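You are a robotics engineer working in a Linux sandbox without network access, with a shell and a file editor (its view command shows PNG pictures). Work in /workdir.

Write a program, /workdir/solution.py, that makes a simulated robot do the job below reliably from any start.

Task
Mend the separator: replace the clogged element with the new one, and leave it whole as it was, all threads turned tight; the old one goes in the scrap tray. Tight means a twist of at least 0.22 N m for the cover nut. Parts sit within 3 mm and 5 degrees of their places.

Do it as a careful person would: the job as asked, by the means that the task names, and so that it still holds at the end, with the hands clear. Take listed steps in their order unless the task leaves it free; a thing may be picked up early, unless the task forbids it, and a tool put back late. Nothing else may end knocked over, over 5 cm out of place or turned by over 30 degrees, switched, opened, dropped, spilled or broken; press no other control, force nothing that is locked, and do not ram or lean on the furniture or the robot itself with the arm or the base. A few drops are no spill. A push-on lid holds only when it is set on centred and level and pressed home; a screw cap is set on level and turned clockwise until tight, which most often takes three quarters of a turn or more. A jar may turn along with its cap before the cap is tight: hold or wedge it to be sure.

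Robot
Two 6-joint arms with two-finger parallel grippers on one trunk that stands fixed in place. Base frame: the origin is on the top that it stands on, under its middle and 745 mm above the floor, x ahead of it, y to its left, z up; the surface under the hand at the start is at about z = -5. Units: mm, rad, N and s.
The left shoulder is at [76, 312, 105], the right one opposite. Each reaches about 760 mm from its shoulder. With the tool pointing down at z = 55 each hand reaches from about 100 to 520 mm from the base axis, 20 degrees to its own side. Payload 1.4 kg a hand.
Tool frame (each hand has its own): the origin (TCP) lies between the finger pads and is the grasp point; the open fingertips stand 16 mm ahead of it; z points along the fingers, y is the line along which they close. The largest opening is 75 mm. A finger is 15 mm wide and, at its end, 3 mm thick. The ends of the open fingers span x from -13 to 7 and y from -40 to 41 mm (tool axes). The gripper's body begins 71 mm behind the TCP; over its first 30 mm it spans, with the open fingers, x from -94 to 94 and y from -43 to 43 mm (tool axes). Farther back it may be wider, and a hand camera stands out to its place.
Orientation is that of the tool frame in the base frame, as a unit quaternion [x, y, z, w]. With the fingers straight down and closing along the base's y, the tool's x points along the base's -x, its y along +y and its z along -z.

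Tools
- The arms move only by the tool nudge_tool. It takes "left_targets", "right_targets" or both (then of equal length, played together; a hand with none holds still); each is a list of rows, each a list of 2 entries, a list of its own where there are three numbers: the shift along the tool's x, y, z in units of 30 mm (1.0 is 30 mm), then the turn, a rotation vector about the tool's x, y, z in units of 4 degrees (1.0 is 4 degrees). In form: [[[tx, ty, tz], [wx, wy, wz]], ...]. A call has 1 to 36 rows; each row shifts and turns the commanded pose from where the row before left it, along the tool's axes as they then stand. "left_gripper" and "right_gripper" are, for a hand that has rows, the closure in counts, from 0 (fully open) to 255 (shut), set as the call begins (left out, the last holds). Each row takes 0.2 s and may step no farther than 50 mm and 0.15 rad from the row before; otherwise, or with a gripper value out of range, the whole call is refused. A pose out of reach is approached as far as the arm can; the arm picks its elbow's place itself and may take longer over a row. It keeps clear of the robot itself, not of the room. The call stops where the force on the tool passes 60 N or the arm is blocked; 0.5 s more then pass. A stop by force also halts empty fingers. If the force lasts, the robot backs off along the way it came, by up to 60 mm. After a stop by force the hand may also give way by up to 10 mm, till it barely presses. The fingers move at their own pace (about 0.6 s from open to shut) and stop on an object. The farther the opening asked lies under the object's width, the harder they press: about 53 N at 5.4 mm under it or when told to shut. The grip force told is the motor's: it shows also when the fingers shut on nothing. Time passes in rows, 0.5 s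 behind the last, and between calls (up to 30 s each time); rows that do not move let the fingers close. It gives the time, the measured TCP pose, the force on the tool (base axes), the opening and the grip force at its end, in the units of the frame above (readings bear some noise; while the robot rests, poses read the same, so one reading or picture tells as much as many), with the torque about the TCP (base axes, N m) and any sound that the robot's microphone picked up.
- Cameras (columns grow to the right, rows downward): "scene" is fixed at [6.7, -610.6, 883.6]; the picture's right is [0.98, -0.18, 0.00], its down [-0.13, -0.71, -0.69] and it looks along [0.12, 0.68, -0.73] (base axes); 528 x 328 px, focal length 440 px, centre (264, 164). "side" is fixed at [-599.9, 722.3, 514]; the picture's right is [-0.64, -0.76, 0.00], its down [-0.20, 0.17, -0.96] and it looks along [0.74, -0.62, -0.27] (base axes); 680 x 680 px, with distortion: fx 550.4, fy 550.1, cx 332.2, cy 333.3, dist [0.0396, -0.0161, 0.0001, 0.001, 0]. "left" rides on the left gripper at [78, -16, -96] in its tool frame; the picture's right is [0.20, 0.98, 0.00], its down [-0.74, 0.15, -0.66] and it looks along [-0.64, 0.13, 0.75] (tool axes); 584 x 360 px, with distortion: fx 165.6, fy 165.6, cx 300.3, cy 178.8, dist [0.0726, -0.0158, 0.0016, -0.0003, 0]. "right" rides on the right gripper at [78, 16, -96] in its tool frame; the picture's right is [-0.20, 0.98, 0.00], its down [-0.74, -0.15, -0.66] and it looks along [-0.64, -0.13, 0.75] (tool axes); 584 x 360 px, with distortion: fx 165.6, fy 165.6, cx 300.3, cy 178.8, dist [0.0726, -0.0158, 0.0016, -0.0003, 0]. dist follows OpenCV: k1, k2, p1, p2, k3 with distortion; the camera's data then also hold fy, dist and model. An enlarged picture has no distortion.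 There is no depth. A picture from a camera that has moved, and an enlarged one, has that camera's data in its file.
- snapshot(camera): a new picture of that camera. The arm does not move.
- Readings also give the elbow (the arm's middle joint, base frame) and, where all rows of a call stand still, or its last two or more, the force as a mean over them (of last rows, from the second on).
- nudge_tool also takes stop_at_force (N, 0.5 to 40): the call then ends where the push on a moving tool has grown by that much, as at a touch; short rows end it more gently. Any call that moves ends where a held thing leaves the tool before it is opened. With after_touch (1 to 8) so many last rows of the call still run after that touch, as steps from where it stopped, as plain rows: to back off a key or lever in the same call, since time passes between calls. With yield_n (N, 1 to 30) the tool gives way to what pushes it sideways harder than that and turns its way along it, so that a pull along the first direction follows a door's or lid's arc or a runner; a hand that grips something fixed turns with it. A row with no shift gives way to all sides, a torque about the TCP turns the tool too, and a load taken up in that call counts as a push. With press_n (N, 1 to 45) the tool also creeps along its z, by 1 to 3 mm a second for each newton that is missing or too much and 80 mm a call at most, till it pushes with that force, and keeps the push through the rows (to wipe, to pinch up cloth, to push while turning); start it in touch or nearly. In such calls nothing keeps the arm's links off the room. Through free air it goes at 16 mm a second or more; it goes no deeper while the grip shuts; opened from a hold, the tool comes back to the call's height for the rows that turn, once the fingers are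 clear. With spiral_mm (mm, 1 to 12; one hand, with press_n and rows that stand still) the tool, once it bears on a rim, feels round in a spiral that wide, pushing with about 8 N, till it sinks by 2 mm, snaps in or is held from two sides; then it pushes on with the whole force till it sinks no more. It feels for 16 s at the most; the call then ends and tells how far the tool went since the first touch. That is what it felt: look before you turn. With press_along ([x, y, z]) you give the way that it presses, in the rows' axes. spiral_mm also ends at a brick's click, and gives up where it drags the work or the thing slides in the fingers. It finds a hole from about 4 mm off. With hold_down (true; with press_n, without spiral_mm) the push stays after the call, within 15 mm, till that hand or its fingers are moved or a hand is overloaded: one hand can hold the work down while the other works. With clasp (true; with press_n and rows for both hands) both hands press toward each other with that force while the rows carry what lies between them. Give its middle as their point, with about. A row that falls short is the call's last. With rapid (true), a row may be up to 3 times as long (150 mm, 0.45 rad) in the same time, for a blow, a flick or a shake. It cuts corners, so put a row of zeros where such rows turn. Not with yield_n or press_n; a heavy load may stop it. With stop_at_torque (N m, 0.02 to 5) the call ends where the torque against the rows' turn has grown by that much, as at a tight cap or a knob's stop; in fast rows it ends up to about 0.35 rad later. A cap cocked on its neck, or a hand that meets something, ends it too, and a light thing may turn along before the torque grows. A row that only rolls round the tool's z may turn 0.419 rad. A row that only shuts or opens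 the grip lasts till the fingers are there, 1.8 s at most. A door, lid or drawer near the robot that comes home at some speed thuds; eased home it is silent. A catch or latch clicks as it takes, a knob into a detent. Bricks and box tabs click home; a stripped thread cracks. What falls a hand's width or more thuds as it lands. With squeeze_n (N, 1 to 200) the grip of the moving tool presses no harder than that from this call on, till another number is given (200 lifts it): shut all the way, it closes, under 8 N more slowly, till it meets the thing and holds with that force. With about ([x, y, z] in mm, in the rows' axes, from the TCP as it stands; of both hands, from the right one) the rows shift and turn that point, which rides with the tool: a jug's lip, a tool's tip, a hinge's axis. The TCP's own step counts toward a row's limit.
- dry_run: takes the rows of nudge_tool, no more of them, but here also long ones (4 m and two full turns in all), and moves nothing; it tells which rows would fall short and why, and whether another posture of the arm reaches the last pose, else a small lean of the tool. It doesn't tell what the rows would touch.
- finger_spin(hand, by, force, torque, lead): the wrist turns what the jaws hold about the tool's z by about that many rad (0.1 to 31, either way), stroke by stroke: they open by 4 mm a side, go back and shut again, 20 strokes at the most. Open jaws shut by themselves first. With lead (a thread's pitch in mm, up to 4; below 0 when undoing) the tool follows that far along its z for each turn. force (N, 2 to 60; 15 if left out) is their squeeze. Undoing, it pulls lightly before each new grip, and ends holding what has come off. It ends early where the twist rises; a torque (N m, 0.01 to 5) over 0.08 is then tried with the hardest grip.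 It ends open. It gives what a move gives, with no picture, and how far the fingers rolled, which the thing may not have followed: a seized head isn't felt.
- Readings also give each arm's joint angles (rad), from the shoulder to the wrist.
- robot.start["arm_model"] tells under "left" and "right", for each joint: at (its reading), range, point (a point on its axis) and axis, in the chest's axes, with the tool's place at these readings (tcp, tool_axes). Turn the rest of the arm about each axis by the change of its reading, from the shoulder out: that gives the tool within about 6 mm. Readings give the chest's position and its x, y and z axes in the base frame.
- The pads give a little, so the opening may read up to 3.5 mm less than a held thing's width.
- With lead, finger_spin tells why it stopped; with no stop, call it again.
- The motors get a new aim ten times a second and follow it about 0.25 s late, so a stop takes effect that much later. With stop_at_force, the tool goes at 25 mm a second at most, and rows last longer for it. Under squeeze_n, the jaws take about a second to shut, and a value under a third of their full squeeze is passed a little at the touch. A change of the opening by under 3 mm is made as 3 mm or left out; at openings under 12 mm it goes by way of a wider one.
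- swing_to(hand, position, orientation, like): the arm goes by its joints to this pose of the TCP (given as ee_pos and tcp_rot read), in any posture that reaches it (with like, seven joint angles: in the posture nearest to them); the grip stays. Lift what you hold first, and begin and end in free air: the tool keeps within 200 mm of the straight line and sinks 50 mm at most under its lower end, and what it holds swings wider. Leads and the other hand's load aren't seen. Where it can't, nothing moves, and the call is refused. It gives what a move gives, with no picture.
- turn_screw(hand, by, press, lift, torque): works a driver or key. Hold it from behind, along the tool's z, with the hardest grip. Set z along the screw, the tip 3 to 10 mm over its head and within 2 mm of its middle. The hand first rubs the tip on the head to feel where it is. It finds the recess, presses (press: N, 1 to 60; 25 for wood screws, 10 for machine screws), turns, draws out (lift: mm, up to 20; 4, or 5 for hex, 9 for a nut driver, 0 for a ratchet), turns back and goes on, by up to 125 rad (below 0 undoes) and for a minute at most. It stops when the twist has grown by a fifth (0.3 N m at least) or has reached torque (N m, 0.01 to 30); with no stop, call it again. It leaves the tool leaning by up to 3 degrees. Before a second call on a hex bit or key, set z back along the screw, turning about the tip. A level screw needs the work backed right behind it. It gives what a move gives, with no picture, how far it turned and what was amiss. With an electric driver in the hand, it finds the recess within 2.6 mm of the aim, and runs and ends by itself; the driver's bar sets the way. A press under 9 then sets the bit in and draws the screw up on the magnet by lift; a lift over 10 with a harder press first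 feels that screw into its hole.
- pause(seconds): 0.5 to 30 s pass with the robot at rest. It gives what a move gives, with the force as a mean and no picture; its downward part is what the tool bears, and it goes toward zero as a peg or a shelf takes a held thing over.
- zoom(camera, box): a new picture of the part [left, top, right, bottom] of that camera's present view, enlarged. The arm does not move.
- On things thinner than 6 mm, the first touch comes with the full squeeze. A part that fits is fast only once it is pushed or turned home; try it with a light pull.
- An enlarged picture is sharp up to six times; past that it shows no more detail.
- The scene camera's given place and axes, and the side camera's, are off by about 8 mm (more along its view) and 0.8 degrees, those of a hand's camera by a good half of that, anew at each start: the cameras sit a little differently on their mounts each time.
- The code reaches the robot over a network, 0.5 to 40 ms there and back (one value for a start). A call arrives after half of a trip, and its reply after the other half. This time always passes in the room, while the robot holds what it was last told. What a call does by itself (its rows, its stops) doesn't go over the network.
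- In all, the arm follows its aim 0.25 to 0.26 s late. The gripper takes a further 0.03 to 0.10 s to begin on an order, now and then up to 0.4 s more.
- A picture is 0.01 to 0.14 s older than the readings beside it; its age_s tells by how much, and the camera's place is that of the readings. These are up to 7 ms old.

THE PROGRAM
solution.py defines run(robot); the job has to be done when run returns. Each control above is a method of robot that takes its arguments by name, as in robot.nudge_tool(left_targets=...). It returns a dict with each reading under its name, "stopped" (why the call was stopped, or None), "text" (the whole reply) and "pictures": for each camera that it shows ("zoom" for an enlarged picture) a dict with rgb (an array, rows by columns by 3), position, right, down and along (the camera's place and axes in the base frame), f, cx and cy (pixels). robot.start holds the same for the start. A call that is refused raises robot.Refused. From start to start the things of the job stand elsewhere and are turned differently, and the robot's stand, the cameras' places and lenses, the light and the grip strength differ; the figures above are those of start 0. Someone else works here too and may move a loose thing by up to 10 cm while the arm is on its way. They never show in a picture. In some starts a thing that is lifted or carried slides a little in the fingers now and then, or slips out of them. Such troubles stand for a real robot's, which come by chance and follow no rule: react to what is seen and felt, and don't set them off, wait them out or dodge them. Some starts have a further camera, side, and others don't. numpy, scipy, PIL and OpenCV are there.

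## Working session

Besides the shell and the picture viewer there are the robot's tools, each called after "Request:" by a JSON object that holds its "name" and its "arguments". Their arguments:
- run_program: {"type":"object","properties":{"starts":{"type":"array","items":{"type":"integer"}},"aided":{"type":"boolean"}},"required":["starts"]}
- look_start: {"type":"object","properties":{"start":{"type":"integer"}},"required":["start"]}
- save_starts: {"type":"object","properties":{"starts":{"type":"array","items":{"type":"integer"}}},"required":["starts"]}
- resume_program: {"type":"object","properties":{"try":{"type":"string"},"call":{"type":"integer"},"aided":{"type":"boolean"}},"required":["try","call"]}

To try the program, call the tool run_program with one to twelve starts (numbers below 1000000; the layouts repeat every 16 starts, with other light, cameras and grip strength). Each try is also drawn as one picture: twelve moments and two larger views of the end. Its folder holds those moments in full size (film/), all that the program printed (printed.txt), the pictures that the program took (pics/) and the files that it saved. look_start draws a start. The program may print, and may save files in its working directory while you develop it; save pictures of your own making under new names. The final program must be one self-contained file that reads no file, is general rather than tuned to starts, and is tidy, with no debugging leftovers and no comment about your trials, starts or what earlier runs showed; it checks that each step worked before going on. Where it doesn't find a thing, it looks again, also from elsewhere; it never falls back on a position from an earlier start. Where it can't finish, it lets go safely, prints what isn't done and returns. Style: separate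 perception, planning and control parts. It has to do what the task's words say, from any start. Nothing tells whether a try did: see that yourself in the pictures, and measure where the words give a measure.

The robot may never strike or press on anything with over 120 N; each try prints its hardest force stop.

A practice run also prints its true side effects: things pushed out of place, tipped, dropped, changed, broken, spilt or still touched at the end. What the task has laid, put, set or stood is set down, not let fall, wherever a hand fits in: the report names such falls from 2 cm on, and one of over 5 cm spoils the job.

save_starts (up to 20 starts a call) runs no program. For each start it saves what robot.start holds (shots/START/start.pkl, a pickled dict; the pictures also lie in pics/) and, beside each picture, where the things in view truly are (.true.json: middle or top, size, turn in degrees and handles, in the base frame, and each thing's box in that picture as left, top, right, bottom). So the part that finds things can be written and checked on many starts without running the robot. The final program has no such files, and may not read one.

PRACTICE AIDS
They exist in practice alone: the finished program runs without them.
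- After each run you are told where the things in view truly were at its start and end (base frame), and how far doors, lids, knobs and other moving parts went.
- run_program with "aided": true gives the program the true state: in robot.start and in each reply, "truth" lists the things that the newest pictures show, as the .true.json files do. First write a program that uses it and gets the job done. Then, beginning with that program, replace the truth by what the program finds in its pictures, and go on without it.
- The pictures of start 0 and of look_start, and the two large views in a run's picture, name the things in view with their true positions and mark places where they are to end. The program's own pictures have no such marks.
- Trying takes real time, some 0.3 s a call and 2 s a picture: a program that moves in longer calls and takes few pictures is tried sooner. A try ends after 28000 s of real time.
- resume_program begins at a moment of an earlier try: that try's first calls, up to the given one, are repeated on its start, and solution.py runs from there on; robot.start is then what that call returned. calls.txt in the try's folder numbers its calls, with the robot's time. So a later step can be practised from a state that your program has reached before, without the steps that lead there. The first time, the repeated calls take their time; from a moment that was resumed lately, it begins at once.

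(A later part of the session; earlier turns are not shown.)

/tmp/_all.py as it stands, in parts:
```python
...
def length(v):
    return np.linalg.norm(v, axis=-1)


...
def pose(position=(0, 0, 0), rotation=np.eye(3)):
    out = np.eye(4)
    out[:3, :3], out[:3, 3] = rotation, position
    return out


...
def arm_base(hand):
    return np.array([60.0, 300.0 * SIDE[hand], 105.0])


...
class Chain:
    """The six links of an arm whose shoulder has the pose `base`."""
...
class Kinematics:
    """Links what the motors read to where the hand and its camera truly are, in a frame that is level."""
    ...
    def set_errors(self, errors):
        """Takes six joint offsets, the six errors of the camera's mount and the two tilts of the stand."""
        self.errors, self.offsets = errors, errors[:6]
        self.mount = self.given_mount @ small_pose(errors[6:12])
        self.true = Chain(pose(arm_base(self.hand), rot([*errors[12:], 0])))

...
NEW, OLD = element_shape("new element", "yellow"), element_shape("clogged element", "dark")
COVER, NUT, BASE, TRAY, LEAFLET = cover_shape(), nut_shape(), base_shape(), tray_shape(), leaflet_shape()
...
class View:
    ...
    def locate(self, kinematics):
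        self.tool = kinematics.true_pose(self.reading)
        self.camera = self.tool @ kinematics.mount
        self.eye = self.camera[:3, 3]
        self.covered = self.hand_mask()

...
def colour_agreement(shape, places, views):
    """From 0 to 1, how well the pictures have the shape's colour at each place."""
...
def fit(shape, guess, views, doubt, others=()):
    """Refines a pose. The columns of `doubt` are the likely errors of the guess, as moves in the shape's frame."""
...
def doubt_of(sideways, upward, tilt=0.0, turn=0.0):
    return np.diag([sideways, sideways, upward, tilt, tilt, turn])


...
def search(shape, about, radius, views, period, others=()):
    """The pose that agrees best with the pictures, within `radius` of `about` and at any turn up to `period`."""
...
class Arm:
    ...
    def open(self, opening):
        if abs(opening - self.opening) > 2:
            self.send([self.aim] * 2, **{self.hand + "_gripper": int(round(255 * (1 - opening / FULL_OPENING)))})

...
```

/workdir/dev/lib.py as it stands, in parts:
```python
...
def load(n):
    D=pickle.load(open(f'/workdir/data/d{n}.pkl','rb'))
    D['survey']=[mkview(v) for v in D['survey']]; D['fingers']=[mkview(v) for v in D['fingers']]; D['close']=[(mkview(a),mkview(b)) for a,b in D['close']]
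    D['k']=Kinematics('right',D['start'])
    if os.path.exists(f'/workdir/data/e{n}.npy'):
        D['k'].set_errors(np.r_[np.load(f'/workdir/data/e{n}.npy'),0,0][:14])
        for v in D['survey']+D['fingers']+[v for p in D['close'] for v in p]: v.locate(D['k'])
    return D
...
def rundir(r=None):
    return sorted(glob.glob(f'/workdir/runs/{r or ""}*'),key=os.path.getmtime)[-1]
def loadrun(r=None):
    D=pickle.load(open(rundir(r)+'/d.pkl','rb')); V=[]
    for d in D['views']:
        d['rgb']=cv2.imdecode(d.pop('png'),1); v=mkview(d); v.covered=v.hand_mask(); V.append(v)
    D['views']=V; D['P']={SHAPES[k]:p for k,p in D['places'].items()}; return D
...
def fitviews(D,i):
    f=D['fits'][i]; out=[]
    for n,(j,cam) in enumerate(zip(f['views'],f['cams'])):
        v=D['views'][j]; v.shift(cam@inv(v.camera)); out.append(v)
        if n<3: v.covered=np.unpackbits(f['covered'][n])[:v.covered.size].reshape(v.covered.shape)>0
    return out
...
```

```bash
cd /workdir && cat parts/75_cell* parts/80_job* dev/dbg.py dev/e8.py
```

```text
SURVEY = [(0.0, -0.1, -0.25, -0.12, 0.85, -1.5), (0.0, -0.5, -0.05, -0.45, 0.0, 0.0), (0.1, -0.5, 0.0, -0.12, -0.85, 1.5),
          (0.1, 0.3, -0.7, -0.12, -0.95, 1.3), (0.55, 0.2, -0.7, -0.4, -0.6, -0.6), (0.6, -0.15, -0.2, -0.12, -0.85, 1.5),
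          (0.7, -0.8, 0.05, -0.15, 0.0, 0.0), (1.0, -0.5, 0.05, -0.12, -0.8, 1.7), (1.05, 0.25, -0.75, -0.12, -0.5, 1.2),
          (1.2, -0.3, -0.2, -0.3, 0.0, 0.0), (1.4, -0.6, 0.05, -0.4, 0.7, 0.6), (1.5, 0.3, -0.7, -0.12, 0.95, -1.3),
          (1.5, -0.45, 0.0, -0.12, 0.85, -1.5), (0.8, -0.1, -0.25, -0.12, 0.85, -1.7)]
RAISED = np.array([0.0, -0.5, 0.0, -0.2, 0.0, 0.0])
ASIDE = np.array([1.0, -0.15, -0.3, -0.2, 0.0, 0.0])


class Cell:
    """The two arms in their scene: one works, and the other holds its camera on the separator."""

    def __init__(self, robot):
        self.arm, self.idle = Arm(robot, "right"), Arm(robot, "left")
        self.scene, self.under_hand = Scene(), prism(70, 0, 1, self.arm.tool[:3, 3])

    def space(self, opening=FULL_OPENING, load=(), without=()):
        hulls = robot_hulls(self.idle.kinematics, self.idle.angles) + self.scene.hulls(without)
        return FreeSpace(self.arm.kinematics, Obstacles(self.scene.table, hulls), opening, load)

    def raise_arms(self):
        for arm in (self.idle, self.arm):
            arm.sweep(arm.angles + [0, -0.3, -0.3, 0, 0, 0])
            arm.swing(arm.kinematics.read.forward(np.r_[arm.motors[0], RAISED[1:]]))
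            arm.take_up(arm.aim)
        self.idle.sweep(ASIDE)

    def survey(self):
        """Calibrates the working arm and finds the things on the table."""
        arm, places, calibration = self.arm, self.scene.places, Calibration(self.arm.kinematics)
        for q in SURVEY:
            arm.sweep(np.array(q))
            calibration.add(arm.look())
        calibration.solve()
        for shape in (BASE, NEW, TRAY, LEAFLET):
            place = search(shape, pose([300, -50, self.scene.table]), 480, calibration.views, shape.symmetry)
            places[shape] = fit(shape, place, calibration.views, doubt_of(3, 5, 0, 0.03)).place
        for shape, height in ((OLD, SEAT), (COVER, SEAT), (NUT, NUT_SEAT)):
            places[shape] = raised(places[BASE], height)
        self.measure_separator(calibration)
        for shape in (NEW, TRAY, LEAFLET):
            places[shape][2, 3] = self.scene.table
            places[shape] = fit(shape, places[shape], calibration.views, doubt_of(4, 0, 0, 0.02)).place

    def measure_separator(self, calibration):
        """Looks at the separator from close by, which also sharpens the calibration where the work is done."""
        arm, scene, places = self.arm, self.scene, self.scene.places
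        middle, space, details = scene.on_stud(70), self.space(), {}
        candidates = [c for c in viewpoints(space, middle + np.outer([-60, 0, 70], UP), 90, (190, 300), (0.5, 1.1), 100) if c[1] > 40]
        for q in spread_out(candidates, middle, 7):
            arm.travel(space, q)
            calibration.add(arm.look())
            view = details[len(calibration.views) - 1] = arm.look(np.vstack(scene.hulls((NEW, TRAY, LEAFLET))))
            view.shift(places[BASE] @ inv(fit(BASE, places[BASE], [view], doubt_of(4, 4, 0.02, 0.02), scene.others(BASE)).place))
        nut = inv(places[BASE]) @ fit(NUT, raised(places[NUT], 1), list(details.values()), doubt_of(0, 2.5, 0, 0.6)).place
        whole, element = joined(BASE, NUT, nut), [(OLD, places[OLD])]
        for index, view in details.items():
            calibration.add_sighting(index, view.camera, fit(whole, places[BASE], [view], doubt_of(2, 2, 0.015, 0.015), element))
        base = calibration.solve(places[BASE])
        places.update({BASE: base, OLD: raised(base, SEAT), COVER: raised(base, SEAT), NUT: base @ nut})

CLEAR = STUD_TIP + 22


class Job(Cell):
    def __init__(self, robot):
        super().__init__(robot)
        self.held, self.grip = None, None

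    @property
    def heading(self):
        return heading_of(self.arm.target)

    def go(self, tool):
        load = apply(self.grip, np.vstack(self.held.hulls)) if self.held else ()
        self.arm.travel(self.space(self.arm.opening, load), self.arm.kinematics.true.inverse(tool))

    def site(self, shape, place):
        scene, grip = self.scene, GRIPS[shape]
        if scene.off_axis(place) < 20:
            return Site(self.space(grip.opening, without=scene.stack()), grip, place, max(CLEAR + scene.table - place[2, 3], 35))
        return Site(self.space(grip.opening, without=[shape]), grip, place, 35 + shape.height - grip.height)

    def register(self, view, shape, guess):
        """Corrects where a picture was taken from by the separator in it. Returns whether that shows."""
        base = self.scene.places[BASE]
        sighting = fit(self.scene.separator(shape), base, [view], doubt_of(1.5, 1.5), [(shape, guess)])
        if sighting.score > 0.15:
            view.shift(base @ inv(sighting.place))
        return sighting.score > 0.15

    def sight(self, shape, guess, doubt):
        """Measures a part that is before or between the fingers."""
        arm, scene = self.arm, self.scene
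        frame = apply(guess, prism(shape.radius + 10, -12, shape.height + 10))
        at_stud = scene.off_axis(guess) < 40
        if at_stud:
            frame = np.vstack([frame, prism(35, 110, STUD_TIP + 5, scene.on_stud(0))])
        view = arm.look(frame).between_fingers()
        if at_stud:
            self.register(view, shape, guess)
        for widening in (1, 3):
            sighting = fit(shape, guess, [view], widening * doubt, scene.others(shape))
            if sighting.score > 0.25:
                return sighting.place
        raise Trouble(f"the {shape.name} is not where it should be")

    def take(self, shape, goal):
        arm, grip, source = self.arm, GRIPS[shape], self.site(shape, self.scene.places[shape])
        planned = plan_transfer(source, self.site(shape, goal), arm.may_reach)[1]
        if planned is None:
            raise Trouble(f"no way to move the {shape.name}")
        arm.open(grip.opening)
        self.go(raised(planned, 35 + shape.height - grip.height))
        for height in (10, 0):
            place = self.scene.places[shape] = self.sight(shape, self.scene.places[shape], doubt_of(2, 1, 0, 0.3))
            arm.settle(pose((place - source.place)[:3, 3] + height * UP) @ planned, 1.2 + height / 7)
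        arm.shut(grip.squeeze)
        if abs(arm.opening - grip.width) > 3.5:
            raise Trouble(f"the fingers missed the {shape.name}")
        self.hold(shape)
        self.lift(source.rise)

    def hold(self, shape):
        self.held, self.grip = shape, inv(self.arm.tool) @ self.scene.places.pop(shape)
        self.arm.payload = GRIPS[shape].mass

    def regard(self):
        doubt = adjoint(inv(self.grip)) @ np.diag([2, 1.5, 2, 0.01, 0.04, 0.01])
        self.grip = inv(self.arm.tool) @ self.sight(self.held, self.arm.tool @ self.grip, doubt)
        return self.arm.tool @ self.grip

    def tool_for(self, place, heading):
        """The tool pose that has the held part upright at `place`."""
        tool = inv(self.grip)
        return pose(place, rot((heading - heading_of(tool)) * UP)) @ tool

    def carry(self, goal):
        """Brings the held part over its goal."""
        site, axis = self.site(self.held, goal), self.grip[:3, 2]
        for _, tool in site.tools(np.arctan2(-axis[0], -axis[2])):
            if self.arm.may_reach(tool):
                self.go(self.tool_for(goal[:3, 3] + site.rise * UP, heading_of(tool)))
                return self.regard()
        raise Trouble(f"no way to put the {self.held.name} there")

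    def lift(self, rise):
        start = self.arm.target
        for height, step in ((12, 5), (rise, 12)):
            if not self.arm.glide(raised(start, height), step, 25):
                raise Trouble(f"the {self.held.name} does not come up")
        self.regard()

    def lower(self, place):
        """Lowers the held part till it bears on something, and returns how far above `place` that is."""
        arm, tool = self.arm, self.tool_for(place, self.heading)
        if arm.target[2, 3] < tool[2, 3] + 5 or arm.glide(raised(tool, 5), 9, 7):
            arm.glide(raised(tool, -14), 2.5, 4)
        return (arm.tool - tool)[2, 3]

    def let_go(self):
        arm, shape = self.arm, self.held
        arm.relax()
        place = self.scene.places[shape] = arm.tool @ self.grip
        self.held = None
        arm.open(GRIPS[shape].opening)
        arm.line(raised(arm.target, 35 + shape.height - GRIPS[shape].height))
        self.scene.places[shape] = self.sight(shape, pose(place[:3, 3]), doubt_of(2, 1.5, 0, 0.5))

    def put(self, goal):
        self.carry(goal)
        if self.lower(goal[:3, 3]) > 8:
            raise Trouble(f"something is in the way of the {self.held.name}")
        self.let_go()

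    def centre(self, goal):
        """Brings the held part upright to the point `goal`."""
        heading = self.heading
        for _ in range(3):
            self.arm.settle(self.tool_for(goal, heading), 0.9, self.grip[:3, 3])
            place = self.regard()
            if length((place[:3, 3] - goal)[:2]) < 1.3 and tilt_of(place) < 0.03:
                break

    def enter(self, gate, depth):
        """Lowers the held part past a height where it has to enter something, trying farther and nearer if it catches."""
        arm, heading = self.arm, self.heading
        for ahead, aside in ((0, 0), (3, 0), (-3, 0), (6, 0), (-6, 0), (0, 3), (0, -3)):
            place = self.scene.on_stud(gate) + rot(heading * UP) @ [ahead, aside, 0]
            self.centre(place + 7 * UP)
            arm.glide(self.tool_for(place - (depth + 4) * UP, heading), 3, 5)
            if (arm.tool @ self.grip)[2, 3] < place[2] - depth:
                return
            arm.glide(self.tool_for(place + 7 * UP, heading), 6, 25)
        raise Trouble(f"the {self.held.name} does not go on")

    def mount(self, gates, seat):
        """Puts the held part onto the stud."""
        shape, scene = self.held, self.scene
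        self.carry(pose(scene.on_stud(seat)))
        for gate in gates:
            if not self.arm.glide(self.tool_for(scene.on_stud(gate + 7), self.heading), 10, 9):
                raise Trouble(f"the {shape.name} catches on the stud")
            self.enter(gate, min(5, (gate - seat) / 2))
            self.regard()
        if self.lower(scene.on_stud(seat)) > 3:
            raise Trouble(f"the {shape.name} does not go home")

    def parking(self, shape):
        scene = self.scene
        zones = []
        stud = pose(scene.on_stud(SEAT))
        for other, place in [(OLD, stud), (OLD, raised(scene.places[TRAY], TRAY_FLOOR))] + [(s, p) for s, p in scene.places.items() if s in GRIPS and s not in scene.stack()]:
            tool = plan_transfer(self.site(other, place), self.site(other, pose(scene.on_stud(THREAD_START)) if other is NUT else stud))[1]
            if tool is not None:
                zones.append(apply(tool, box((-90, 100), (-45, 45), (-125, -75))))
        feet = np.vstack(scene.hulls() + [box((20, 100), (-400, 400), (0,)), self.under_hand])
        source, best = self.site(shape, scene.places[shape]), (-np.inf, None)
        for merit, spot in itertools.islice(free_spots(self.space(), shape.radius, feet, Obstacles(scene.table, zones), scene.on_stud(0)), 8):
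            merit += plan_transfer(source, self.site(shape, pose(spot)))[0]
            if merit > best[0]:
                best = merit, pose(spot)
        if best[1] is None:
            raise Trouble(f"no free spot for the {shape.name}")
        return best[1]

    def arc(self, heading, rise=0.0, rest=0, **options):
        start, centre = self.arm.target, self.scene.on_stud(0)
        turn = wrap(heading - self.heading)
        count = 1 + int(max(abs(turn) / 0.135, abs(rise) / 4))
        shares = np.minimum(np.arange(1, count + rest + 1) / count, 1)
        self.arm.follow([raised(swivel(centre, t * turn) @ start, t * rise) for t in shares], **options)

    def nut_height(self):
        place = self.scene.places[NUT] = self.sight(NUT, self.scene.places[NUT], doubt_of(0.7, 2, 0, 0.5))
        return place[2, 3] - self.scene.table

    def come_to_nut(self):
        """Brings the open fingers round the nut, and returns the headings between which the hand can turn it."""
        arm, scene, grip = self.arm, self.scene, GRIPS[NUT]
        self.lean, first, last = plan_strokes(self.space(grip.opening, without=scene.stack()), scene.on_stud(NUT_SEAT))
        arm.open(grip.opening)
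        self.go(self.nut_tool(scene.height(NUT) + 38, (first + last) / 2))
        arm.settle(self.nut_tool(self.nut_height() + 1, self.heading), 2.0)
        return first, last

    def nut_tool(self, height, heading):
        return GRIPS[NUT].tool(pose(self.scene.on_stud(height)), heading, self.lean)

    def regrip_nut(self, height, heading, squeeze):
        arm, grip = self.arm, GRIPS[NUT]
        arm.open(grip.opening)
        turn = wrap(heading - self.heading)
        arm.follow([self.nut_tool(height + 1, heading - t * turn) for t in np.linspace(1, 0, 2 + int(abs(turn) / 0.135))])
        if length((arm.target - arm.tool)[:3, 3]) > 2.2:
            arm.settle(arm.target, 1.5)
        arm.shut(squeeze)
        if abs(arm.opening - grip.width) > 3.5:
            raise Trouble("the fingers missed the nut")

    def unscrew(self):
        arm, scene, grip = self.arm, self.scene, GRIPS[NUT]
        first, last = self.come_to_nut()
        lead, height = PITCH * (last - first) / (2 * np.pi), scene.height(NUT)
        for stroke in range(90):
            self.regrip_nut(height, first, 50 if height < NUT_SEAT + 2 else grip.squeeze)
            low = arm.tool[2, 3]
            self.arc(last, 6 if height > NUT_SEAT + 6 else lead)
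            free = arm.tool[2, 3] - low > 2.5
            height += arm.tool[2, 3] - low if free else lead
            scene.places[NUT][2, 3] = scene.table + height
            if free or stroke % 5 == 1:
                height = self.nut_height()
            if free:
                break
        else:
            raise Trouble("the nut does not come off")
        self.hold(NUT)
        self.lift(CLEAR - height)

    def tighten(self):
        arm, scene = self.arm, self.scene
        first, last = self.come_to_nut()
        lead, height = PITCH * (last - first) / (2 * np.pi), scene.height(NUT)
        for stroke in range(90):
            self.regrip_nut(height, last, 25)
            try:
                self.arc(first, -1, stop_at_torque=0.25)
            except Stopped:
                break
            height -= lead
            scene.places[NUT][2, 3] = scene.table + height
            if stroke % 5 == 3:
                height = self.nut_height()
        height = self.nut_height()
        for _ in range(2):
            self.regrip_nut(height, last, 35)
            for heading in np.arange(last - 0.06, first, -0.06):
                self.arc(heading, rest=3)
                if arm.twist > 0.5:
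                    break
            arm.relax()
        arm.open(GRIPS[NUT].opening)
        arm.line(raised(arm.target, 38))
        self.nut_height()

    def remove_nut(self):
        goal = self.parking(NUT)
        self.unscrew()
        self.put(goal)

    def remove_cover(self):
        goal = self.parking(COVER)
        self.take(COVER, goal)
        self.put(goal)

    def remove_old(self):
        goal = raised(self.scene.places[TRAY], TRAY_FLOOR)
        self.take(OLD, goal)
        self.put(goal)

    def fit_new(self):
        self.take(NEW, pose(self.scene.on_stud(SEAT)))
        self.mount([STUD_TIP], SEAT)
        self.let_go()

    def fit_cover(self):
        self.take(COVER, pose(self.scene.on_stud(SEAT)))
        self.mount([ELEMENT_TOP, 76], SEAT)
        self.let_go()

    def fit_nut(self):
        self.take(NUT, pose(self.scene.on_stud(THREAD_START)))
        self.mount([STUD_TIP], THREAD_START)
        self.let_go()


import pickle,time,os,traceback
np.set_printoptions(precision=2,suppress=True,linewidth=170)
def pe(e): return np.r_[np.degrees(e[:6]),e[6:9],np.degrees(e[9:])]
def p6(T): s=six_of(T); return np.r_[s[:3],np.degrees(s[3:])].round(1)
LOG=[];VIEWS=[];NOTE=open('note.txt','w');CALLS=[0]
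def note(*a): print(*a,file=NOTE,flush=True)
_command,_look=Arm.command,Arm.look
def command(self,control,aim,**o):
    CALLS[0]+=1; T=self.target; import sys; f=sys._getframe(1); names=[]
    while f and len(names)<7: names.append(f.f_code.co_name); f=f.f_back
    try: _command(self,control,aim,**o)
    except Trouble as e: note('STOP',CALLS[0],self.reply['clock'],str(e)[:90],names); raise
    finally: LOG.append(dict(hand=self.hand,aim=aim,target=T,who=names,call=CALLS[0],payload=self.payload,trend=self.trend.copy(),droop=self.droop.copy(),tool=self.tool,r={k:v for k,v in self.reply.items() if k!='pictures'}))
def look(self,points=None):
    CALLS[0]+=1; v=_look(self,points); v.truth=TRUTH[0]; watch(); v.hand=self.hand; v.log=len(LOG)-1; v.index=len(VIEWS)
    VIEWS.append(dict({k:x for k,x in v.__dict__.items() if k not in('edge_maps','covered','rgb','smooth')},png=cv2.imencode('.jpg',v.rgb,[cv2.IMWRITE_JPEG_QUALITY,93,cv2.IMWRITE_JPEG_SAMPLING_FACTOR,cv2.IMWRITE_JPEG_SAMPLING_FACTOR_444])[1])); return v
Arm.command,Arm.look=command,look
def dump(cell,**more):
    V=VIEWS; import resource; note("rss",resource.getrusage(0).ru_maxrss//1024,"cpu",time.process_time())
    pickle.dump(dict(fits=FITS,log=LOG,views=V,errors={a.hand:a.kinematics.errors for a in (cell.arm,cell.idle)},mounts={a.hand:a.kinematics.given_mount for a in (cell.arm,cell.idle)},places={s.name:p for s,p in cell.scene.places.items()},**more),open('d.pkl','wb'))
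SHAPES={s.name:s for s in (NEW,OLD,COVER,NUT,BASE,TRAY,LEAFLET)}
def save_state(cell,name):
    pickle.dump(dict(call=CALLS[0],held=cell.held and cell.held.name,grip=cell.grip,arms=[(a.kinematics.errors,a.kinematics.given_mount,{k:v for k,v in a.__dict__.items() if k in('aim','wanted','led','droop','trend','payload')},dict(a.lens,rgb=np.zeros(a.lens['rgb'].shape[:2]+(0,)))) for a in (cell.arm,cell.idle)],places={s.name:p for s,p in cell.scene.places.items()}),open(name+'.state','wb')); note('STATE',name,'call',CALLS[0],max(a.reply['clock'] for a in (cell.arm,cell.idle)))
def load_state(robot,path,cls):
    S=pickle.load(open(path,'rb')); robot.start['pictures']={h:s[3] for h,s in zip(('right','left'),S['arms'])}; cell=cls(robot); CALLS[0]=S['call']
    for a,s in zip((cell.arm,cell.idle),S['arms']):
        a.kinematics.given_mount=s[1]; a.kinematics.set_errors(s[0]); a.__dict__.update(s[2])
    cell.scene.places={SHAPES[k]:p for k,p in S['places'].items()}; cell.held=SHAPES.get(S.get("held")); cell.grip=S.get("grip"); return cell
_fit=fit; FITS=[]
def fit(shape,guess,views,doubt,others=()):
    s=_fit(shape,guess,views,doubt,others); FITS.append(dict(shape=shape.name if shape in SHAPES.values() else shape.__dict__,guess=guess,views=[v.index for v in views],cams=[v.camera for v in views],covered=[np.packbits(v.covered) for v in views[:3]],doubt=doubt,others=[(o.name,p) for o,p in others],place=s.place,score=s.score))
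    r=CELL[0].arm.reply; B=CELL[0].scene.places.get(BASE,np.eye(4))
    note(len(FITS)-1,shape.name[:7],''.join(v.hand[0] for v in views[:3]),(s.place-B)[:3,3].round(1),np.degrees(s.place[:2,2]).round(1),'d',(s.place-guess)[:3,3].round(1),'s%.2f'%s.score,r.get('right_gripper_width'),r.get('clock')); return s
CELL=[]; _init=Cell.__init__
TRUTH=[None]; LAST={}
def watch():
    for t in [t for t in TRUTH[0] or [] if t['name'] in SHAPES and 'centre' in t]:
        p=np.array(t['centre'])
        if t['name'] not in LAST or length(p-LAST[t['name']])>8 and not (CELL[0].held and CELL[0].held.name==t['name']): note('TRUE',t['name'],LAST.get(t['name']),p,CELL[0].arm.reply['clock'])
        LAST[t['name']]=p
def init(self,robot):
    zoom=robot.zoom
    def z(**o):
        r=zoom(**o); T=r.get('truth'); TRUTH[0]=T.get('things') if isinstance(T,dict) else T; return r
    robot.zoom=z; _init(self,robot); CELL[:]=[self]
Cell.__init__=init
def run(robot):
    c=Job(robot); a=c.arm
    try:
        c.raise_arms(); c.survey()
        for step in (c.remove_nut,c.remove_cover,c.remove_old,c.fit_new,c.fit_cover,c.fit_nut,c.tighten):
            save_state(c,step.__name__); step()
        print('done')
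    except Exception as e:
        print('trouble',e); note(traceback.format_exc()); save_state(c,'end')
    finally: dump(c)
```

```bash
cd /workdir && cat dev/lib.py dev/mock.py dev/ed.py; cat dev/t29.py; ls dev runs data shots | head -150
```

```text
import os; os.environ["OMP_NUM_THREADS"]=os.environ["OPENBLAS_NUM_THREADS"]="1"
import glob,pickle,sys,time,json,os
_src=''.join(open(f).read() for f in sorted(glob.glob('/workdir/parts/*.py')))
open('/tmp/_all.py','w').write(_src)
exec(compile(_src,'/tmp/_all.py','exec'))
np.set_printoptions(precision=2,suppress=True,linewidth=170)
def tile(ims,n,out,sc=1):
    ims=[cv2.resize(i,None,fx=sc,fy=sc,interpolation=cv2.INTER_AREA) for i in ims]; rows=[]
    for r in range(0,len(ims),n):
        row=ims[r:r+n]; h=max(i.shape[0] for i in row)
        rows.append(np.hstack([np.pad(i,((0,h-i.shape[0]),(0,0),(0,0))) for i in row]))
    w=max(r.shape[1] for r in rows)
    cv2.imwrite(out,np.vstack([np.pad(r,((0,0),(0,w-r.shape[1]),(0,0))) for r in rows])[:,:,::-1])
def pe(e): return np.r_[np.degrees(e[:6]),e[6:9],np.degrees(e[9:])]
def mkview(d):
    v=View.__new__(View); v.__dict__.update(d); v.edge_maps={}; v.light=np.percentile(v.rgb[::8,::8,1],75)+4.0; v.smooth=cv2.GaussianBlur(256*v.rgb.astype(np.uint16),(0,0),.8); v.shade=.5*float(v.rgb.mean())+5; return v
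def load(n):
    D=pickle.load(open(f'/workdir/data/d{n}.pkl','rb'))
    D['survey']=[mkview(v) for v in D['survey']]; D['fingers']=[mkview(v) for v in D['fingers']]; D['close']=[(mkview(a),mkview(b)) for a,b in D['close']]
    D['k']=Kinematics('right',D['start'])
    if os.path.exists(f'/workdir/data/e{n}.npy'):
        D['k'].set_errors(np.r_[np.load(f'/workdir/data/e{n}.npy'),0,0][:14])
        for v in D['survey']+D['fingers']+[v for p in D['close'] for v in p]: v.locate(D['k'])
    return D
SETS=[0,2,9,12,13,14,15]

def draw(v,items,im=None,sc=1,**kw):
    im=cv2.resize(v.rgb,None,fx=sc,fy=sc,interpolation=cv2.INTER_CUBIC) if im is None else im
    for sh,P in items:
        _,px,n,seen=trace(sh,P[None],v,**kw)
        for p in px[seen]: cv2.circle(im,tuple(np.int32(((p+.5)*sc-.5)*16)),14,(0,255,255),-1,cv2.LINE_AA,4)
    return im
def true_pose(t): return pose([*t['centre'][:2],t['foot_top_z'][0]],rot(np.radians(t['yaw'])*UP))
SHAPES={s.name:s for s in (NEW,OLD,COVER,NUT,BASE,TRAY,LEAFLET)}
def p6(T): s=six_of(T); return np.r_[s[:3],np.degrees(s[3:])].round(1)
def rundir(r=None):
    return sorted(glob.glob(f'/workdir/runs/{r or ""}*'),key=os.path.getmtime)[-1]
def loadrun(r=None):
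    D=pickle.load(open(rundir(r)+'/d.pkl','rb')); V=[]
    for d in D['views']:
        d['rgb']=cv2.imdecode(d.pop('png'),1); v=mkview(d); v.covered=v.hand_mask(); V.append(v)
    D['views']=V; D['P']={SHAPES[k]:p for k,p in D['places'].items()}; return D
def upright(v,im=None):
    im=v.rgb if im is None else im; u=v.project(v.eye+v.camera[:3,:3]@v.rays([v.size/2])[0]*100+UP)[0]-v.size/2
    return np.ascontiguousarray(np.rot90(im,int(np.round(np.arctan2(u[0],-u[1])/(np.pi/2)))%4))
def showlog(D,t0,t1):
    B=D['P'][BASE]
    for l in D['log']:
        r=l['r']
        if l['hand']=='right' and t0<=r['clock']<=t1:
            T=l['target']; w=[n for n in l['who'] if n not in('send','follow')]
            print(r['clock'],'/'.join(w[:2]),(T-B)[:3,3].round(1),'miss',(l['tool']-T)[:3,3].round(1),'dr',np.degrees(l['droop']).round(1),r['right_ft_torque'][2],r['right_gripper_width'],(r['stopped'] or '')[:60])
def shape_of(f): return SHAPES[f['shape']] if isinstance(f['shape'],str) else Shape(**f['shape'])
def fitviews(D,i):
    f=D['fits'][i]; out=[]
    for n,(j,cam) in enumerate(zip(f['views'],f['cams'])):
        v=D['views'][j]; v.shift(cam@inv(v.camera)); out.append(v)
        if n<3: v.covered=np.unpackbits(f['covered'][n])[:v.covered.size].reshape(v.covered.shape)>0
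    return out
def showfits(D,ids,sc=1,n=4,out='/workdir/v/a.png',guess=False):
    ims=[]
    for i in ids:
        f=D['fits'][i]
        for v in fitviews(D,i)[:3]:
            im=upright(v,draw(v,[(shape_of(f),f['guess' if guess else 'place'])],sc=sc,others=[(SHAPES[a],p) for a,p in f['others']])); cv2.putText(im,str(i),(3,15),0,.5,(255,255,0)); ims.append(im)
    tile(ims,n,out)
def truth_of(v,name):
    t=[t for t in (v.truth or []) if t['name']==name]
    return t[0] if t else None
def showerr(D,name,i0=0,i1=999):
    B=D['P'][BASE][:3,3]; T0=next(truth_of(v,'filter cover') for v in D['views'] if truth_of(v,'filter cover')); TB=np.r_[T0['centre'][:2],T0['foot_top_z'][0]-43]
    for i,f in enumerate(D['fits']):
        if f['shape']==name and i0<=i<=i1 and len(f['views'])==1:
            v=D['views'][f['views'][0]]; t=truth_of(v,name); R=rot(-heading_of(v.tool)*UP); m=apply(f['place'],SHAPES[name].height/2*UP)-B
            print(i,D['log'][v.log]['r']['clock'],'est',(R@m).round(1),'tilt',np.degrees(R@f['place'][:3,2])[:2].round(1),'true',t and (R@(t['centre']-TB)).round(1),t and t['tilt'],'s%.2f'%f['score'],'lean%d'%np.degrees(np.arccos(-v.tool[2,2])))
"""planning check with a perfect robot"""
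import lib,traceback
from lib import *
class Robot:
    class Refused(Exception): pass
    def __init__(s,n):
        s.start=pickle.load(open(f'/workdir/shots/{n}/start.pkl','rb')); s.r={k:v for k,v in s.start.items() if k!='pictures'}; s.r['stopped']=None; s.T={h:read_pose(s.start,h) for h in SIDE}; s.t=0; s.calls=0; s.dry=0
    def rep(s):
        s.calls+=1
        for h,T in s.T.items(): s.r[h+'_ee_pos']=T[:3,3].copy(); s.r[h+'_tcp_rot']=Rotation.from_matrix(T[:3,:3]).as_quat()
        return dict(s.r)
    def nudge_tool(s,**o):
        s.r['stopped']=None
        for h in SIDE:
            for t,w in o.get(h+'_targets',[]): s.T[h]=s.T[h]@small_pose(np.r_[np.array(t)*30,np.radians(w)*4]); s.t+=.2
            if h+'_gripper' in o:
                g=o[h+'_gripper']; s.r[h+'_gripper_width']=75*(1-g/255) if g<255 else min((length(apply(p,GRIPS[k].height*UP)-s.job.arm.tool[:3,3]),GRIPS[k].width) for k,p in s.job.scene.places.items() if k in GRIPS)[1]
        s.t+=.5; s.r['right_ft_torque']=[0,0,.6]
        if 'stop_at_torque' in o and s.job.scene.height(NUT)<155.5: s.r['stopped']='torque'
        return s.rep()
    def swing_to(s,hand,position,orientation,like=None): s.T[hand]=pose(position,Rotation.from_quat(orientation).as_matrix()); return s.rep()
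    def dry_run(s,**o): s.dry+=1; return {'text':''}
def layout(n):
    T={t['name']:t for f in glob.glob(f'/workdir/shots/{n}/pics/*.true.json') for t in json.load(open(f))['things']}
    P={SHAPES[k]:true_pose(t) for k,t in T.items() if k in SHAPES}; P[BASE]=raised(P[COVER],-43); P[OLD]=P[COVER].copy(); P[NUT]=raised(P[BASE],156); return P
def make(n,seed=0):
    R=Robot(n); c=R.job=Job(R); rng=np.random.default_rng(seed*100+n)
    c.raise_arms(); c.arm.sweep(np.array(SURVEY[-1]))
    if seed: c.arm.kinematics.set_errors(np.r_[np.radians(rng.normal(size=6)*[0,.7,.7,2,2,2]),np.zeros(8)])
    sh=pose(np.r_[rng.normal(size=2)*6*(seed>0),0]); c.scene.places={k:sh@p for k,p in layout(n).items()}
    c.sight=lambda shape,guess,doubt:guess.copy()
    def lower(place): c.arm.line(c.tool_for(place,c.heading)); return 0
    c.lower=lower
    return R,c
def trial(a):
    n,seed=a; R,c=make(n,seed); t=time.process_time(); out=[f'{n}/{seed}']; S=c.scene
    shut=c.arm.shut; hold=c.hold; let=c.let_go
    def desc(shape):
        T=c.arm.tool; sp=c.space(GRIPS[shape].opening,without=S.stack()+[shape]); q=c.arm.angles
        return '%d/%d c%d j%.2f'%(np.degrees(np.arccos(-T[2,2])),np.degrees(wrap(heading_of(T)-bearing(T[:3,3]-arm_base('right')))),max(-99,min(99,sp.clearance(q,False))),sp.joint_room(q))
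    c.hold=lambda shape:(out.append('| '+shape.name[:3]+' '+desc(shape)),hold(shape))
    c.let_go=lambda:(out.append('> '+desc(c.held)),let())
    try:
        out.append(str(np.degrees(np.array(plan_strokes(c.space(54,without=S.stack()),S.on_stud(155)))-np.array([0,1,1])*bearing(S.on_stud(0)-arm_base('right'))).round()))
        for step in (c.remove_nut,c.remove_cover,c.remove_old,c.fit_new,c.fit_cover,c.fit_nut,c.tighten):
            step()
            if step==c.remove_cover: out.append(str(S.places[NUT][:2,3].round())+str(S.places[COVER][:2,3].round())+'\n    ')
    except Trouble as e: out.append('TROUBLE '+str(e)+' '+'/'.join(f.name for f in traceback.extract_tb(e.__traceback__)))
    return ' '.join(out)+' t%d calls%d dry%d cpu%.0f'%(R.t,R.calls,R.dry,time.process_time()-t)
if __name__=='__main__':
    from multiprocessing import Pool
    for r in Pool(2).imap(trial,[(n,int(sys.argv[1])) for n in (map(int,sys.argv[2:]) if sys.argv[2:] else range(16))]): print(r)
def sub(p,*pairs):
    p='/workdir/'+p; s=open(p).read()
    for a,b in zip(pairs[::2],pairs[1::2]):
        if isinstance(a,tuple): i=s.index(a[0]); j=s.index(a[1],i+1) if a[1] else len(s); s=s[:i]+b+s[j:]
        else:
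            assert a in s,a
            s=s.replace(a,b)
    open(p,'w').write(s)
import resource
rs=lambda:resource.getrusage(0).ru_maxrss//1024
from lib import *
print(rs()); D=load(9); print(rs()); V=D['survey']; k=D['k']; t=time.process_time()
c=Calibration(k)
for v in V: c.add(v)
print('sift',rs(),time.process_time()-t); c.solve(); print('solve',rs(),time.process_time()-t)
for shape in (BASE,NEW,TRAY,LEAFLET):
    place = search(shape, pose([300, -50, -5]), 480, V, shape.symmetry); print(shape.name,rs(),time.process_time()-t)
    s=fit(shape, place, V, doubt_of(3, 5, 0, 0.03)); print(s.score,rs(),time.process_time()-t)
print(V[0].rgb.shape,[list(v.edge_maps) for v in V])
data:
c12
c4
d0.pkl
d12.pkl
d13.pkl
d14.pkl
d15.pkl
d2.pkl
d9.pkl
e0.npy
e12.npy
e13.npy
e14.npy
e15.npy
e2.npy
e9.npy
f0.npy
f12.npy
f13.npy
f14.npy
f15.npy
f2.npy
f9.npy
g0.pkl
g12.pkl
g13.pkl
g14.pkl
g15.pkl
g2.pkl
g9.pkl
p0.pkl
p12.pkl
p13.pkl
p14.pkl
p15.pkl
p2.pkl
p9.pkl

dev:
_e.py
arm0.py
ba.py
dbg.py
dims.py
e1.py
e2.py
e3.py
e4.py
e5.py
e6.py
e7.py
e8.py
e9.py
ed.py
fitk.py
k0.py
kin.py
lib.py
mock.py
mont.py
t1.py
t10.py
t11.py
t12.py
t13.py
t14.py
t15.py
t16.py
t17.py
t18.py
t19.py
t2.py
t20.py
t21.py
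t22.py
t23.py
t24.py
t25.py
t26.py
t27.py
t28.py
t29.py
t3.py
t30.py
t31.py
t32.py
t33.py
t34.py
t35.py
t36.py
t4.py
t5.py
t6.py
t7.py
t8.py
t9.py
tile.py

runs:
002_start4
003_start4
004_start12
005_start12
005_start4
007_start0
008_start11
008_start12
008_start13
008_start14
008_start15
008_start2
008_start9
009_start9
010_start9
011_start9
012_start9
013_start9
014_start9
015_start9
016_start9
017_start0
017_start9
018_start0
018_start11
018_start12
018_start14
018_start15
018_start2
019_start12
021_start100
021_start102
021_start104
021_start107
021_start108
021_start110
021_start111
021_start112
021_start114
021_start115

shots:
0
1
10
1003
11
12
13
14
```

View /workdir/start0/pics/000_scene.png

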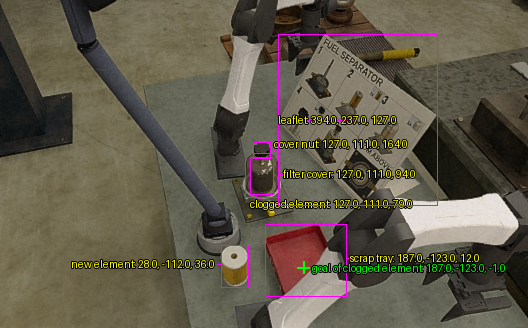

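```bash
cd /workdir/dev && cat > t37.py <<'E'
from lib import *
def one(n):
    D=loadrun(f'021_start{n}'); V=D['views'][:14]; k=Kinematics.__new__(Kinematics); k.hand='right'; k.read=Chain(pose(arm_base('right'))); k.given_mount=D['mounts']['right']; k.set_errors(D['errors']['right'])
    for v in V: v.locate(k)
    out=[str(n)]
    for sh in (BASE,NEW,TRAY,LEAFLET):
        f=[f for f in D['fits'] if f['shape']==sh.name and len(f['views'])>10]
        out.append(sh.name[:4]+' '+' '.join('%.2f'%g['score'] for g in f)+' c%.2f'%colour_agreement(sh,(D['P'][sh] if sh is BASE else f[-1]['place'])[None],V)[0])
        if sh is NEW:
            p=search(sh,pose([300,-50,-5]),480,V,0); s=fit(sh,p,V,doubt_of(3,5,0,.03)); out.append('redo d%.0f s%.2f'%(length((s.place-f[-1]['place'])[:3,3]),s.score))
    out.append('\n   ')
    for sh in (NUT,OLD,NEW):
        c=[(colour_agreement(sh,f['place'][None],fitviews(D,i))[0],f['score']) for i,f in enumerate(D['fits']) if f['shape']==sh.name and len(f['views'])==1]
        if c: c=np.array(c); out.append('%s col %s sc %s'%(sh.name[:3],np.percentile(c[:,0],[0,20,50]).round(2),np.percentile(c[:,1],[0,20,50]).round(2)))
    return ' | '.join(out)
from multiprocessing import Pool
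for r in Pool(2).imap(one,[100,102,104,107,108,110,111,112,114,115]): print(r)
E
time python t37.py
```

```text
100 | sepa 0.31 c0.67 | new  0.59 0.56 c0.74 | redo d1 s0.58 | scra 0.69 0.64 c0.99 | leaf 0.54 0.48 c0.91 | 
    | cov col [0.92 0.92 0.92] sc [0.47 0.52 0.53] | clo col [0.71 0.71 0.71] sc [0.49 0.54 0.57] | new col [0.71 0.74 0.77] sc [0.5  0.55 0.6 ]
102 | sepa 0.36 c0.74 | new  0.58 0.55 c0.76 | redo d2 s0.56 | scra 0.69 0.68 c0.89 | leaf 0.57 0.54 c0.80 | 
    | cov col [0.92 0.92 0.92] sc [0.46 0.53 0.57] | clo col [0.71 0.71 0.71] sc [0.52 0.62 0.64] | new col [0.84 0.94 0.97] sc [0.59 0.62 0.65]
104 | sepa 0.32 c0.62 | new  0.53 0.46 c0.65 | redo d1 s0.51 | scra 0.67 0.59 c0.83 | leaf 0.72 0.66 c0.98 | 
    | cov col [0.92 0.92 0.92] sc [0.36 0.41 0.43] | clo col [0.71 0.71 0.71] sc [0.47 0.55 0.58] | new col [0.97 0.97 0.97] sc [0.55 0.58 0.59]
107 | sepa 0.39 c0.49 | new  0.50 0.43 c0.62 | redo d2 s0.49 | scra 0.62 0.64 c0.99 | leaf 0.51 0.41 c0.86 | 
    | cov col [0.75 0.92 0.92] sc [0.42 0.53 0.57] | clo col [0.71 0.71 0.71] sc [0.51 0.54 0.57] | new col [0.71 0.71 0.84] sc [0.52 0.56 0.59]
108 | sepa 0.36 c0.53 | new  0.48 0.47 c0.75 | redo d2 s0.48 | scra 0.68 0.65 c0.90 | leaf 0.48 0.45 c0.72 | 
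    | cov col [0.92 0.92 0.92] sc [0.48 0.49 0.54] | clo col [0.71 0.71 0.71] sc [0.48 0.57 0.64] | new col [0.71 0.71 0.97] sc [0.48 0.49 0.5 ]
110 | sepa 0.25 c0.47 | new  0.60 0.57 c0.67 | redo d0 s0.58 | scra 0.74 0.69 c0.98 | leaf 0.54 0.50 c0.92 | 
    | cov col [0.92 0.92 0.92] sc [0.44 0.46 0.47] | clo col [0.71 0.71 0.71] sc [0.51 0.52 0.53] | new col [0.2  0.22 0.24] sc [-0.01  0.02  0.06]
111 | sepa 0.38 c0.84 | new  0.55 0.58 c0.78 | redo d2 s0.55 | scra 0.68 0.65 c0.88 | leaf 0.45 0.45 c0.80 | 
    | cov col [0.92 0.92 0.92] sc [0.46 0.51 0.54] | clo col [0.71 0.71 0.71] sc [0.51 0.62 0.65] | new col [0.91 0.97 0.97] sc [0.52 0.62 0.62]
112 | sepa 0.35 c0.72 | new  0.51 0.53 c0.80 | redo d3 s0.49 | scra 0.72 0.70 c0.99 | leaf 0.65 0.60 c0.96 | 
    | cov col [0.92 0.92 0.92] sc [0.43 0.45 0.5 ] | clo col [0.71 0.71 0.71] sc [0.5  0.52 0.55] | new col [0.96 0.96 0.97] sc [0.47 0.48 0.53]
114 | sepa 0.38 c0.55 | new  0.43 0.36 c0.75 | redo d1 s0.44 | scra 0.62 0.68 c0.80 | leaf 0.55 0.51 c0.90 | 
    | cov col [0.92 0.92 0.92] sc [0.52 0.56 0.59] | clo col [0.71 0.71 0.71] sc [0.51 0.52 0.52] | new col [0.31 0.31 0.31] sc [0.01 0.02 0.02]
115 | sepa 0.32 c0.72 | new  0.53 0.49 c0.73 | redo d2 s0.54 | scra 0.71 0.67 c0.99 | leaf 0.53 0.53 c0.95 | 
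    | cov col [0.92 0.92 0.92] sc [0.47 0.5  0.55] | clo col [0.71 0.71 0.71] sc [0.48 0.61 0.66] | new col [0.96 0.97 0.97] sc [0.48 0.51 0.55]
real	0m53.408s
user	1m44.090s
sys	0m0.785s
```

```bash
cd /workdir/dev && cat > t38.py <<'E'
from lib import *
for n in [100,102,104,107,108,110,111,112,114,115]:
    D=pickle.load(open(rundir(f'021_start{n}')+'/d.pkl','rb')); B=D['places']['separator'][:3,3]; out=[str(n)]
    for f in D['fits']:
        if isinstance(f['shape'],str) and len(f['views'])==1 and f['shape']!='separator':
            v=D['views'][f['views'][0]]; who=D['log'][v['log']]['who']; d=f['place'][:3,3]-B
            if length(d[:2])<20 and ('let_go' in who or 'travel' in who or who[3]=='tighten'): out.append('%s%s L%d z%.1f o%.1f'%(f['shape'][:3],'>' if 'let_go' in who else '',np.degrees(np.arccos(-v['tool'][2,2])),d[2],length(d[:2])))
    print(' | '.join(out))
    print('     ',' '.join('%s%.2f'%('*' if l['r']['stopped'] else '',l['r']['right_ft_torque'][2]) for l in D['log'] if 'tighten' in l['who'] and 'arc' in l['who'])[:330])
E
python t38.py
```

```text
100 | cov L40 z158.1 o0.2 | fil L55 z42.5 o0.1 | clo L33 z42.5 o0.0 | new L37 z192.3 o1.5 | new> L34 z42.7 o0.7 | fil L56 z190.0 o2.8 | fil> L56 z43.4 o0.4 | cov L41 z200.6 o2.9 | cov> L40 z164.7 o0.6 | cov L39 z162.5 o0.6 | cov L40 z159.9 o0.9 | cov L40 z157.4 o1.0 | cov L39 z155.8 o1.0 | cov L40 z155.5 o0.6 | cov L40 z155.4 o0.9
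      0.08 0.08 0.14 0.14 0.18 0.11 0.12 0.16 0.11 0.07 0.11 0.12 0.06 0.10 0.18 0.09 0.14 *-0.08 0.09 0.10 0.31 0.26 0.19 0.43 0.60 0.57
102 | cov L31 z157.0 o0.3 | fil L47 z43.0 o0.1 | clo L33 z42.8 o0.3 | new L32 z193.0 o3.4 | new> L31 z43.0 o0.5 | fil L56 z192.1 o7.3 | fil> L55 z42.6 o1.4 | cov L40 z198.7 o0.9 | cov> L41 z164.2 o1.5 | cov L32 z162.9 o0.6 | cov L32 z160.1 o0.8 | cov L32 z157.8 o1.0 | cov L32 z155.6 o1.3 | cov L32 z155.1 o0.9 | cov L32 z155.4 o1.0 | cov L32 z155.3 o0.9
      0.17 0.16 0.09 0.10 0.13 0.15 0.12 0.14 0.13 0.08 0.08 0.16 0.17 0.19 0.11 0.07 0.13 0.13 0.18 0.16 *0.06 0.21 0.30 0.38 0.47 0.50 0.45 0.55 0.44 0.68
104 | cov L40 z158.6 o0.7 | fil L48 z42.5 o0.4 | clo L31 z42.1 o0.1 | new L32 z190.6 o3.6
      
107 | cov L39 z156.7 o0.3 | fil L55 z42.9 o0.2 | clo L41 z41.9 o0.1 | new L32 z188.6 o2.1 | new> L32 z42.0 o0.6 | fil L40 z188.8 o1.8 | fil> L39 z41.4 o1.5 | cov L31 z196.5 o1.3 | cov> L33 z163.8 o0.1 | cov L39 z162.0 o0.4 | cov L39 z159.7 o0.2 | cov L39 z157.5 o0.2 | cov L39 z155.3 o0.4 | cov L39 z154.8 o0.6 | cov L40 z154.4 o0.4 | cov L40 z154.6 o0.4
      0.11 0.07 0.13 0.11 0.11 0.10 0.13 0.05 -0.09 0.11 0.14 0.15 0.12 0.13 0.11 0.09 -0.03 0.09 0.13 0.07 *-0.15 0.19 0.12 0.35 0.31 0.49 0.34 0.63 0.10 0.34 0.21 0.21 0.49 0.41 0.33 0.65
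108 | cov L39 z159.7 o0.3 | fil L39 z42.9 o0.4 | clo L34 z43.1 o0.1 | new L49 z188.1 o1.0
      
110 | cov L40 z156.6 o0.5 | fil L55 z42.7 o0.7 | clo L40 z42.4 o0.4
      
111 | cov L39 z156.7 o0.3 | fil L56 z42.3 o0.9 | clo L33 z42.4 o0.3 | new L32 z193.1 o5.3 | new> L31 z42.5 o0.4 | fil L56 z192.5 o1.8 | fil> L56 z46.7 o1.0 | cov L24 z198.8 o2.2 | cov> L25 z164.3 o0.3 | cov L40 z162.0 o0.3 | cov L40 z159.8 o0.5 | cov L40 z159.8 o0.4 | cov L40 z160.0 o1.2 | cov L40 z158.2 o0.2
      0.11 0.11 0.11 0.06 0.10 0.10 0.03 0.04 0.08 *-0.07 -0.04 -0.02 0.08 0.10 0.08 0.06 0.12 0.13 0.06 0.04 0.02 0.04 0.04 0.05 0.09 0.15 0.10 0.03 0.06 0.03 0.09 0.07 0.11 -0.02 0.05 0.05 0.04 0.06 0.05 0.05 -0.01 0.06 0.06 -0.01 0.07 0.11 0.00 0.01 0.05 0.02 0.06 0.00 0.15 0.06 0.12 0.06 0.07 -0.01 0.07 0.09 0.04 0.06 0.10 0.04 0.
112 | cov L39 z158.9 o0.8 | fil L55 z43.6 o0.2 | clo L40 z42.6 o0.1 | new L51 z195.7 o3.2 | new> L52 z42.6 o0.5
      
114 | cov L39 z157.6 o0.2 | fil L47 z42.8 o0.3 | clo L49 z42.4 o0.2
      
115 | cov L39 z156.7 o0.6 | fil L47 z42.8 o0.6 | clo L33 z42.6 o0.1 | new L50 z193.1 o3.0 | new> L47 z42.6 o0.9
      
```

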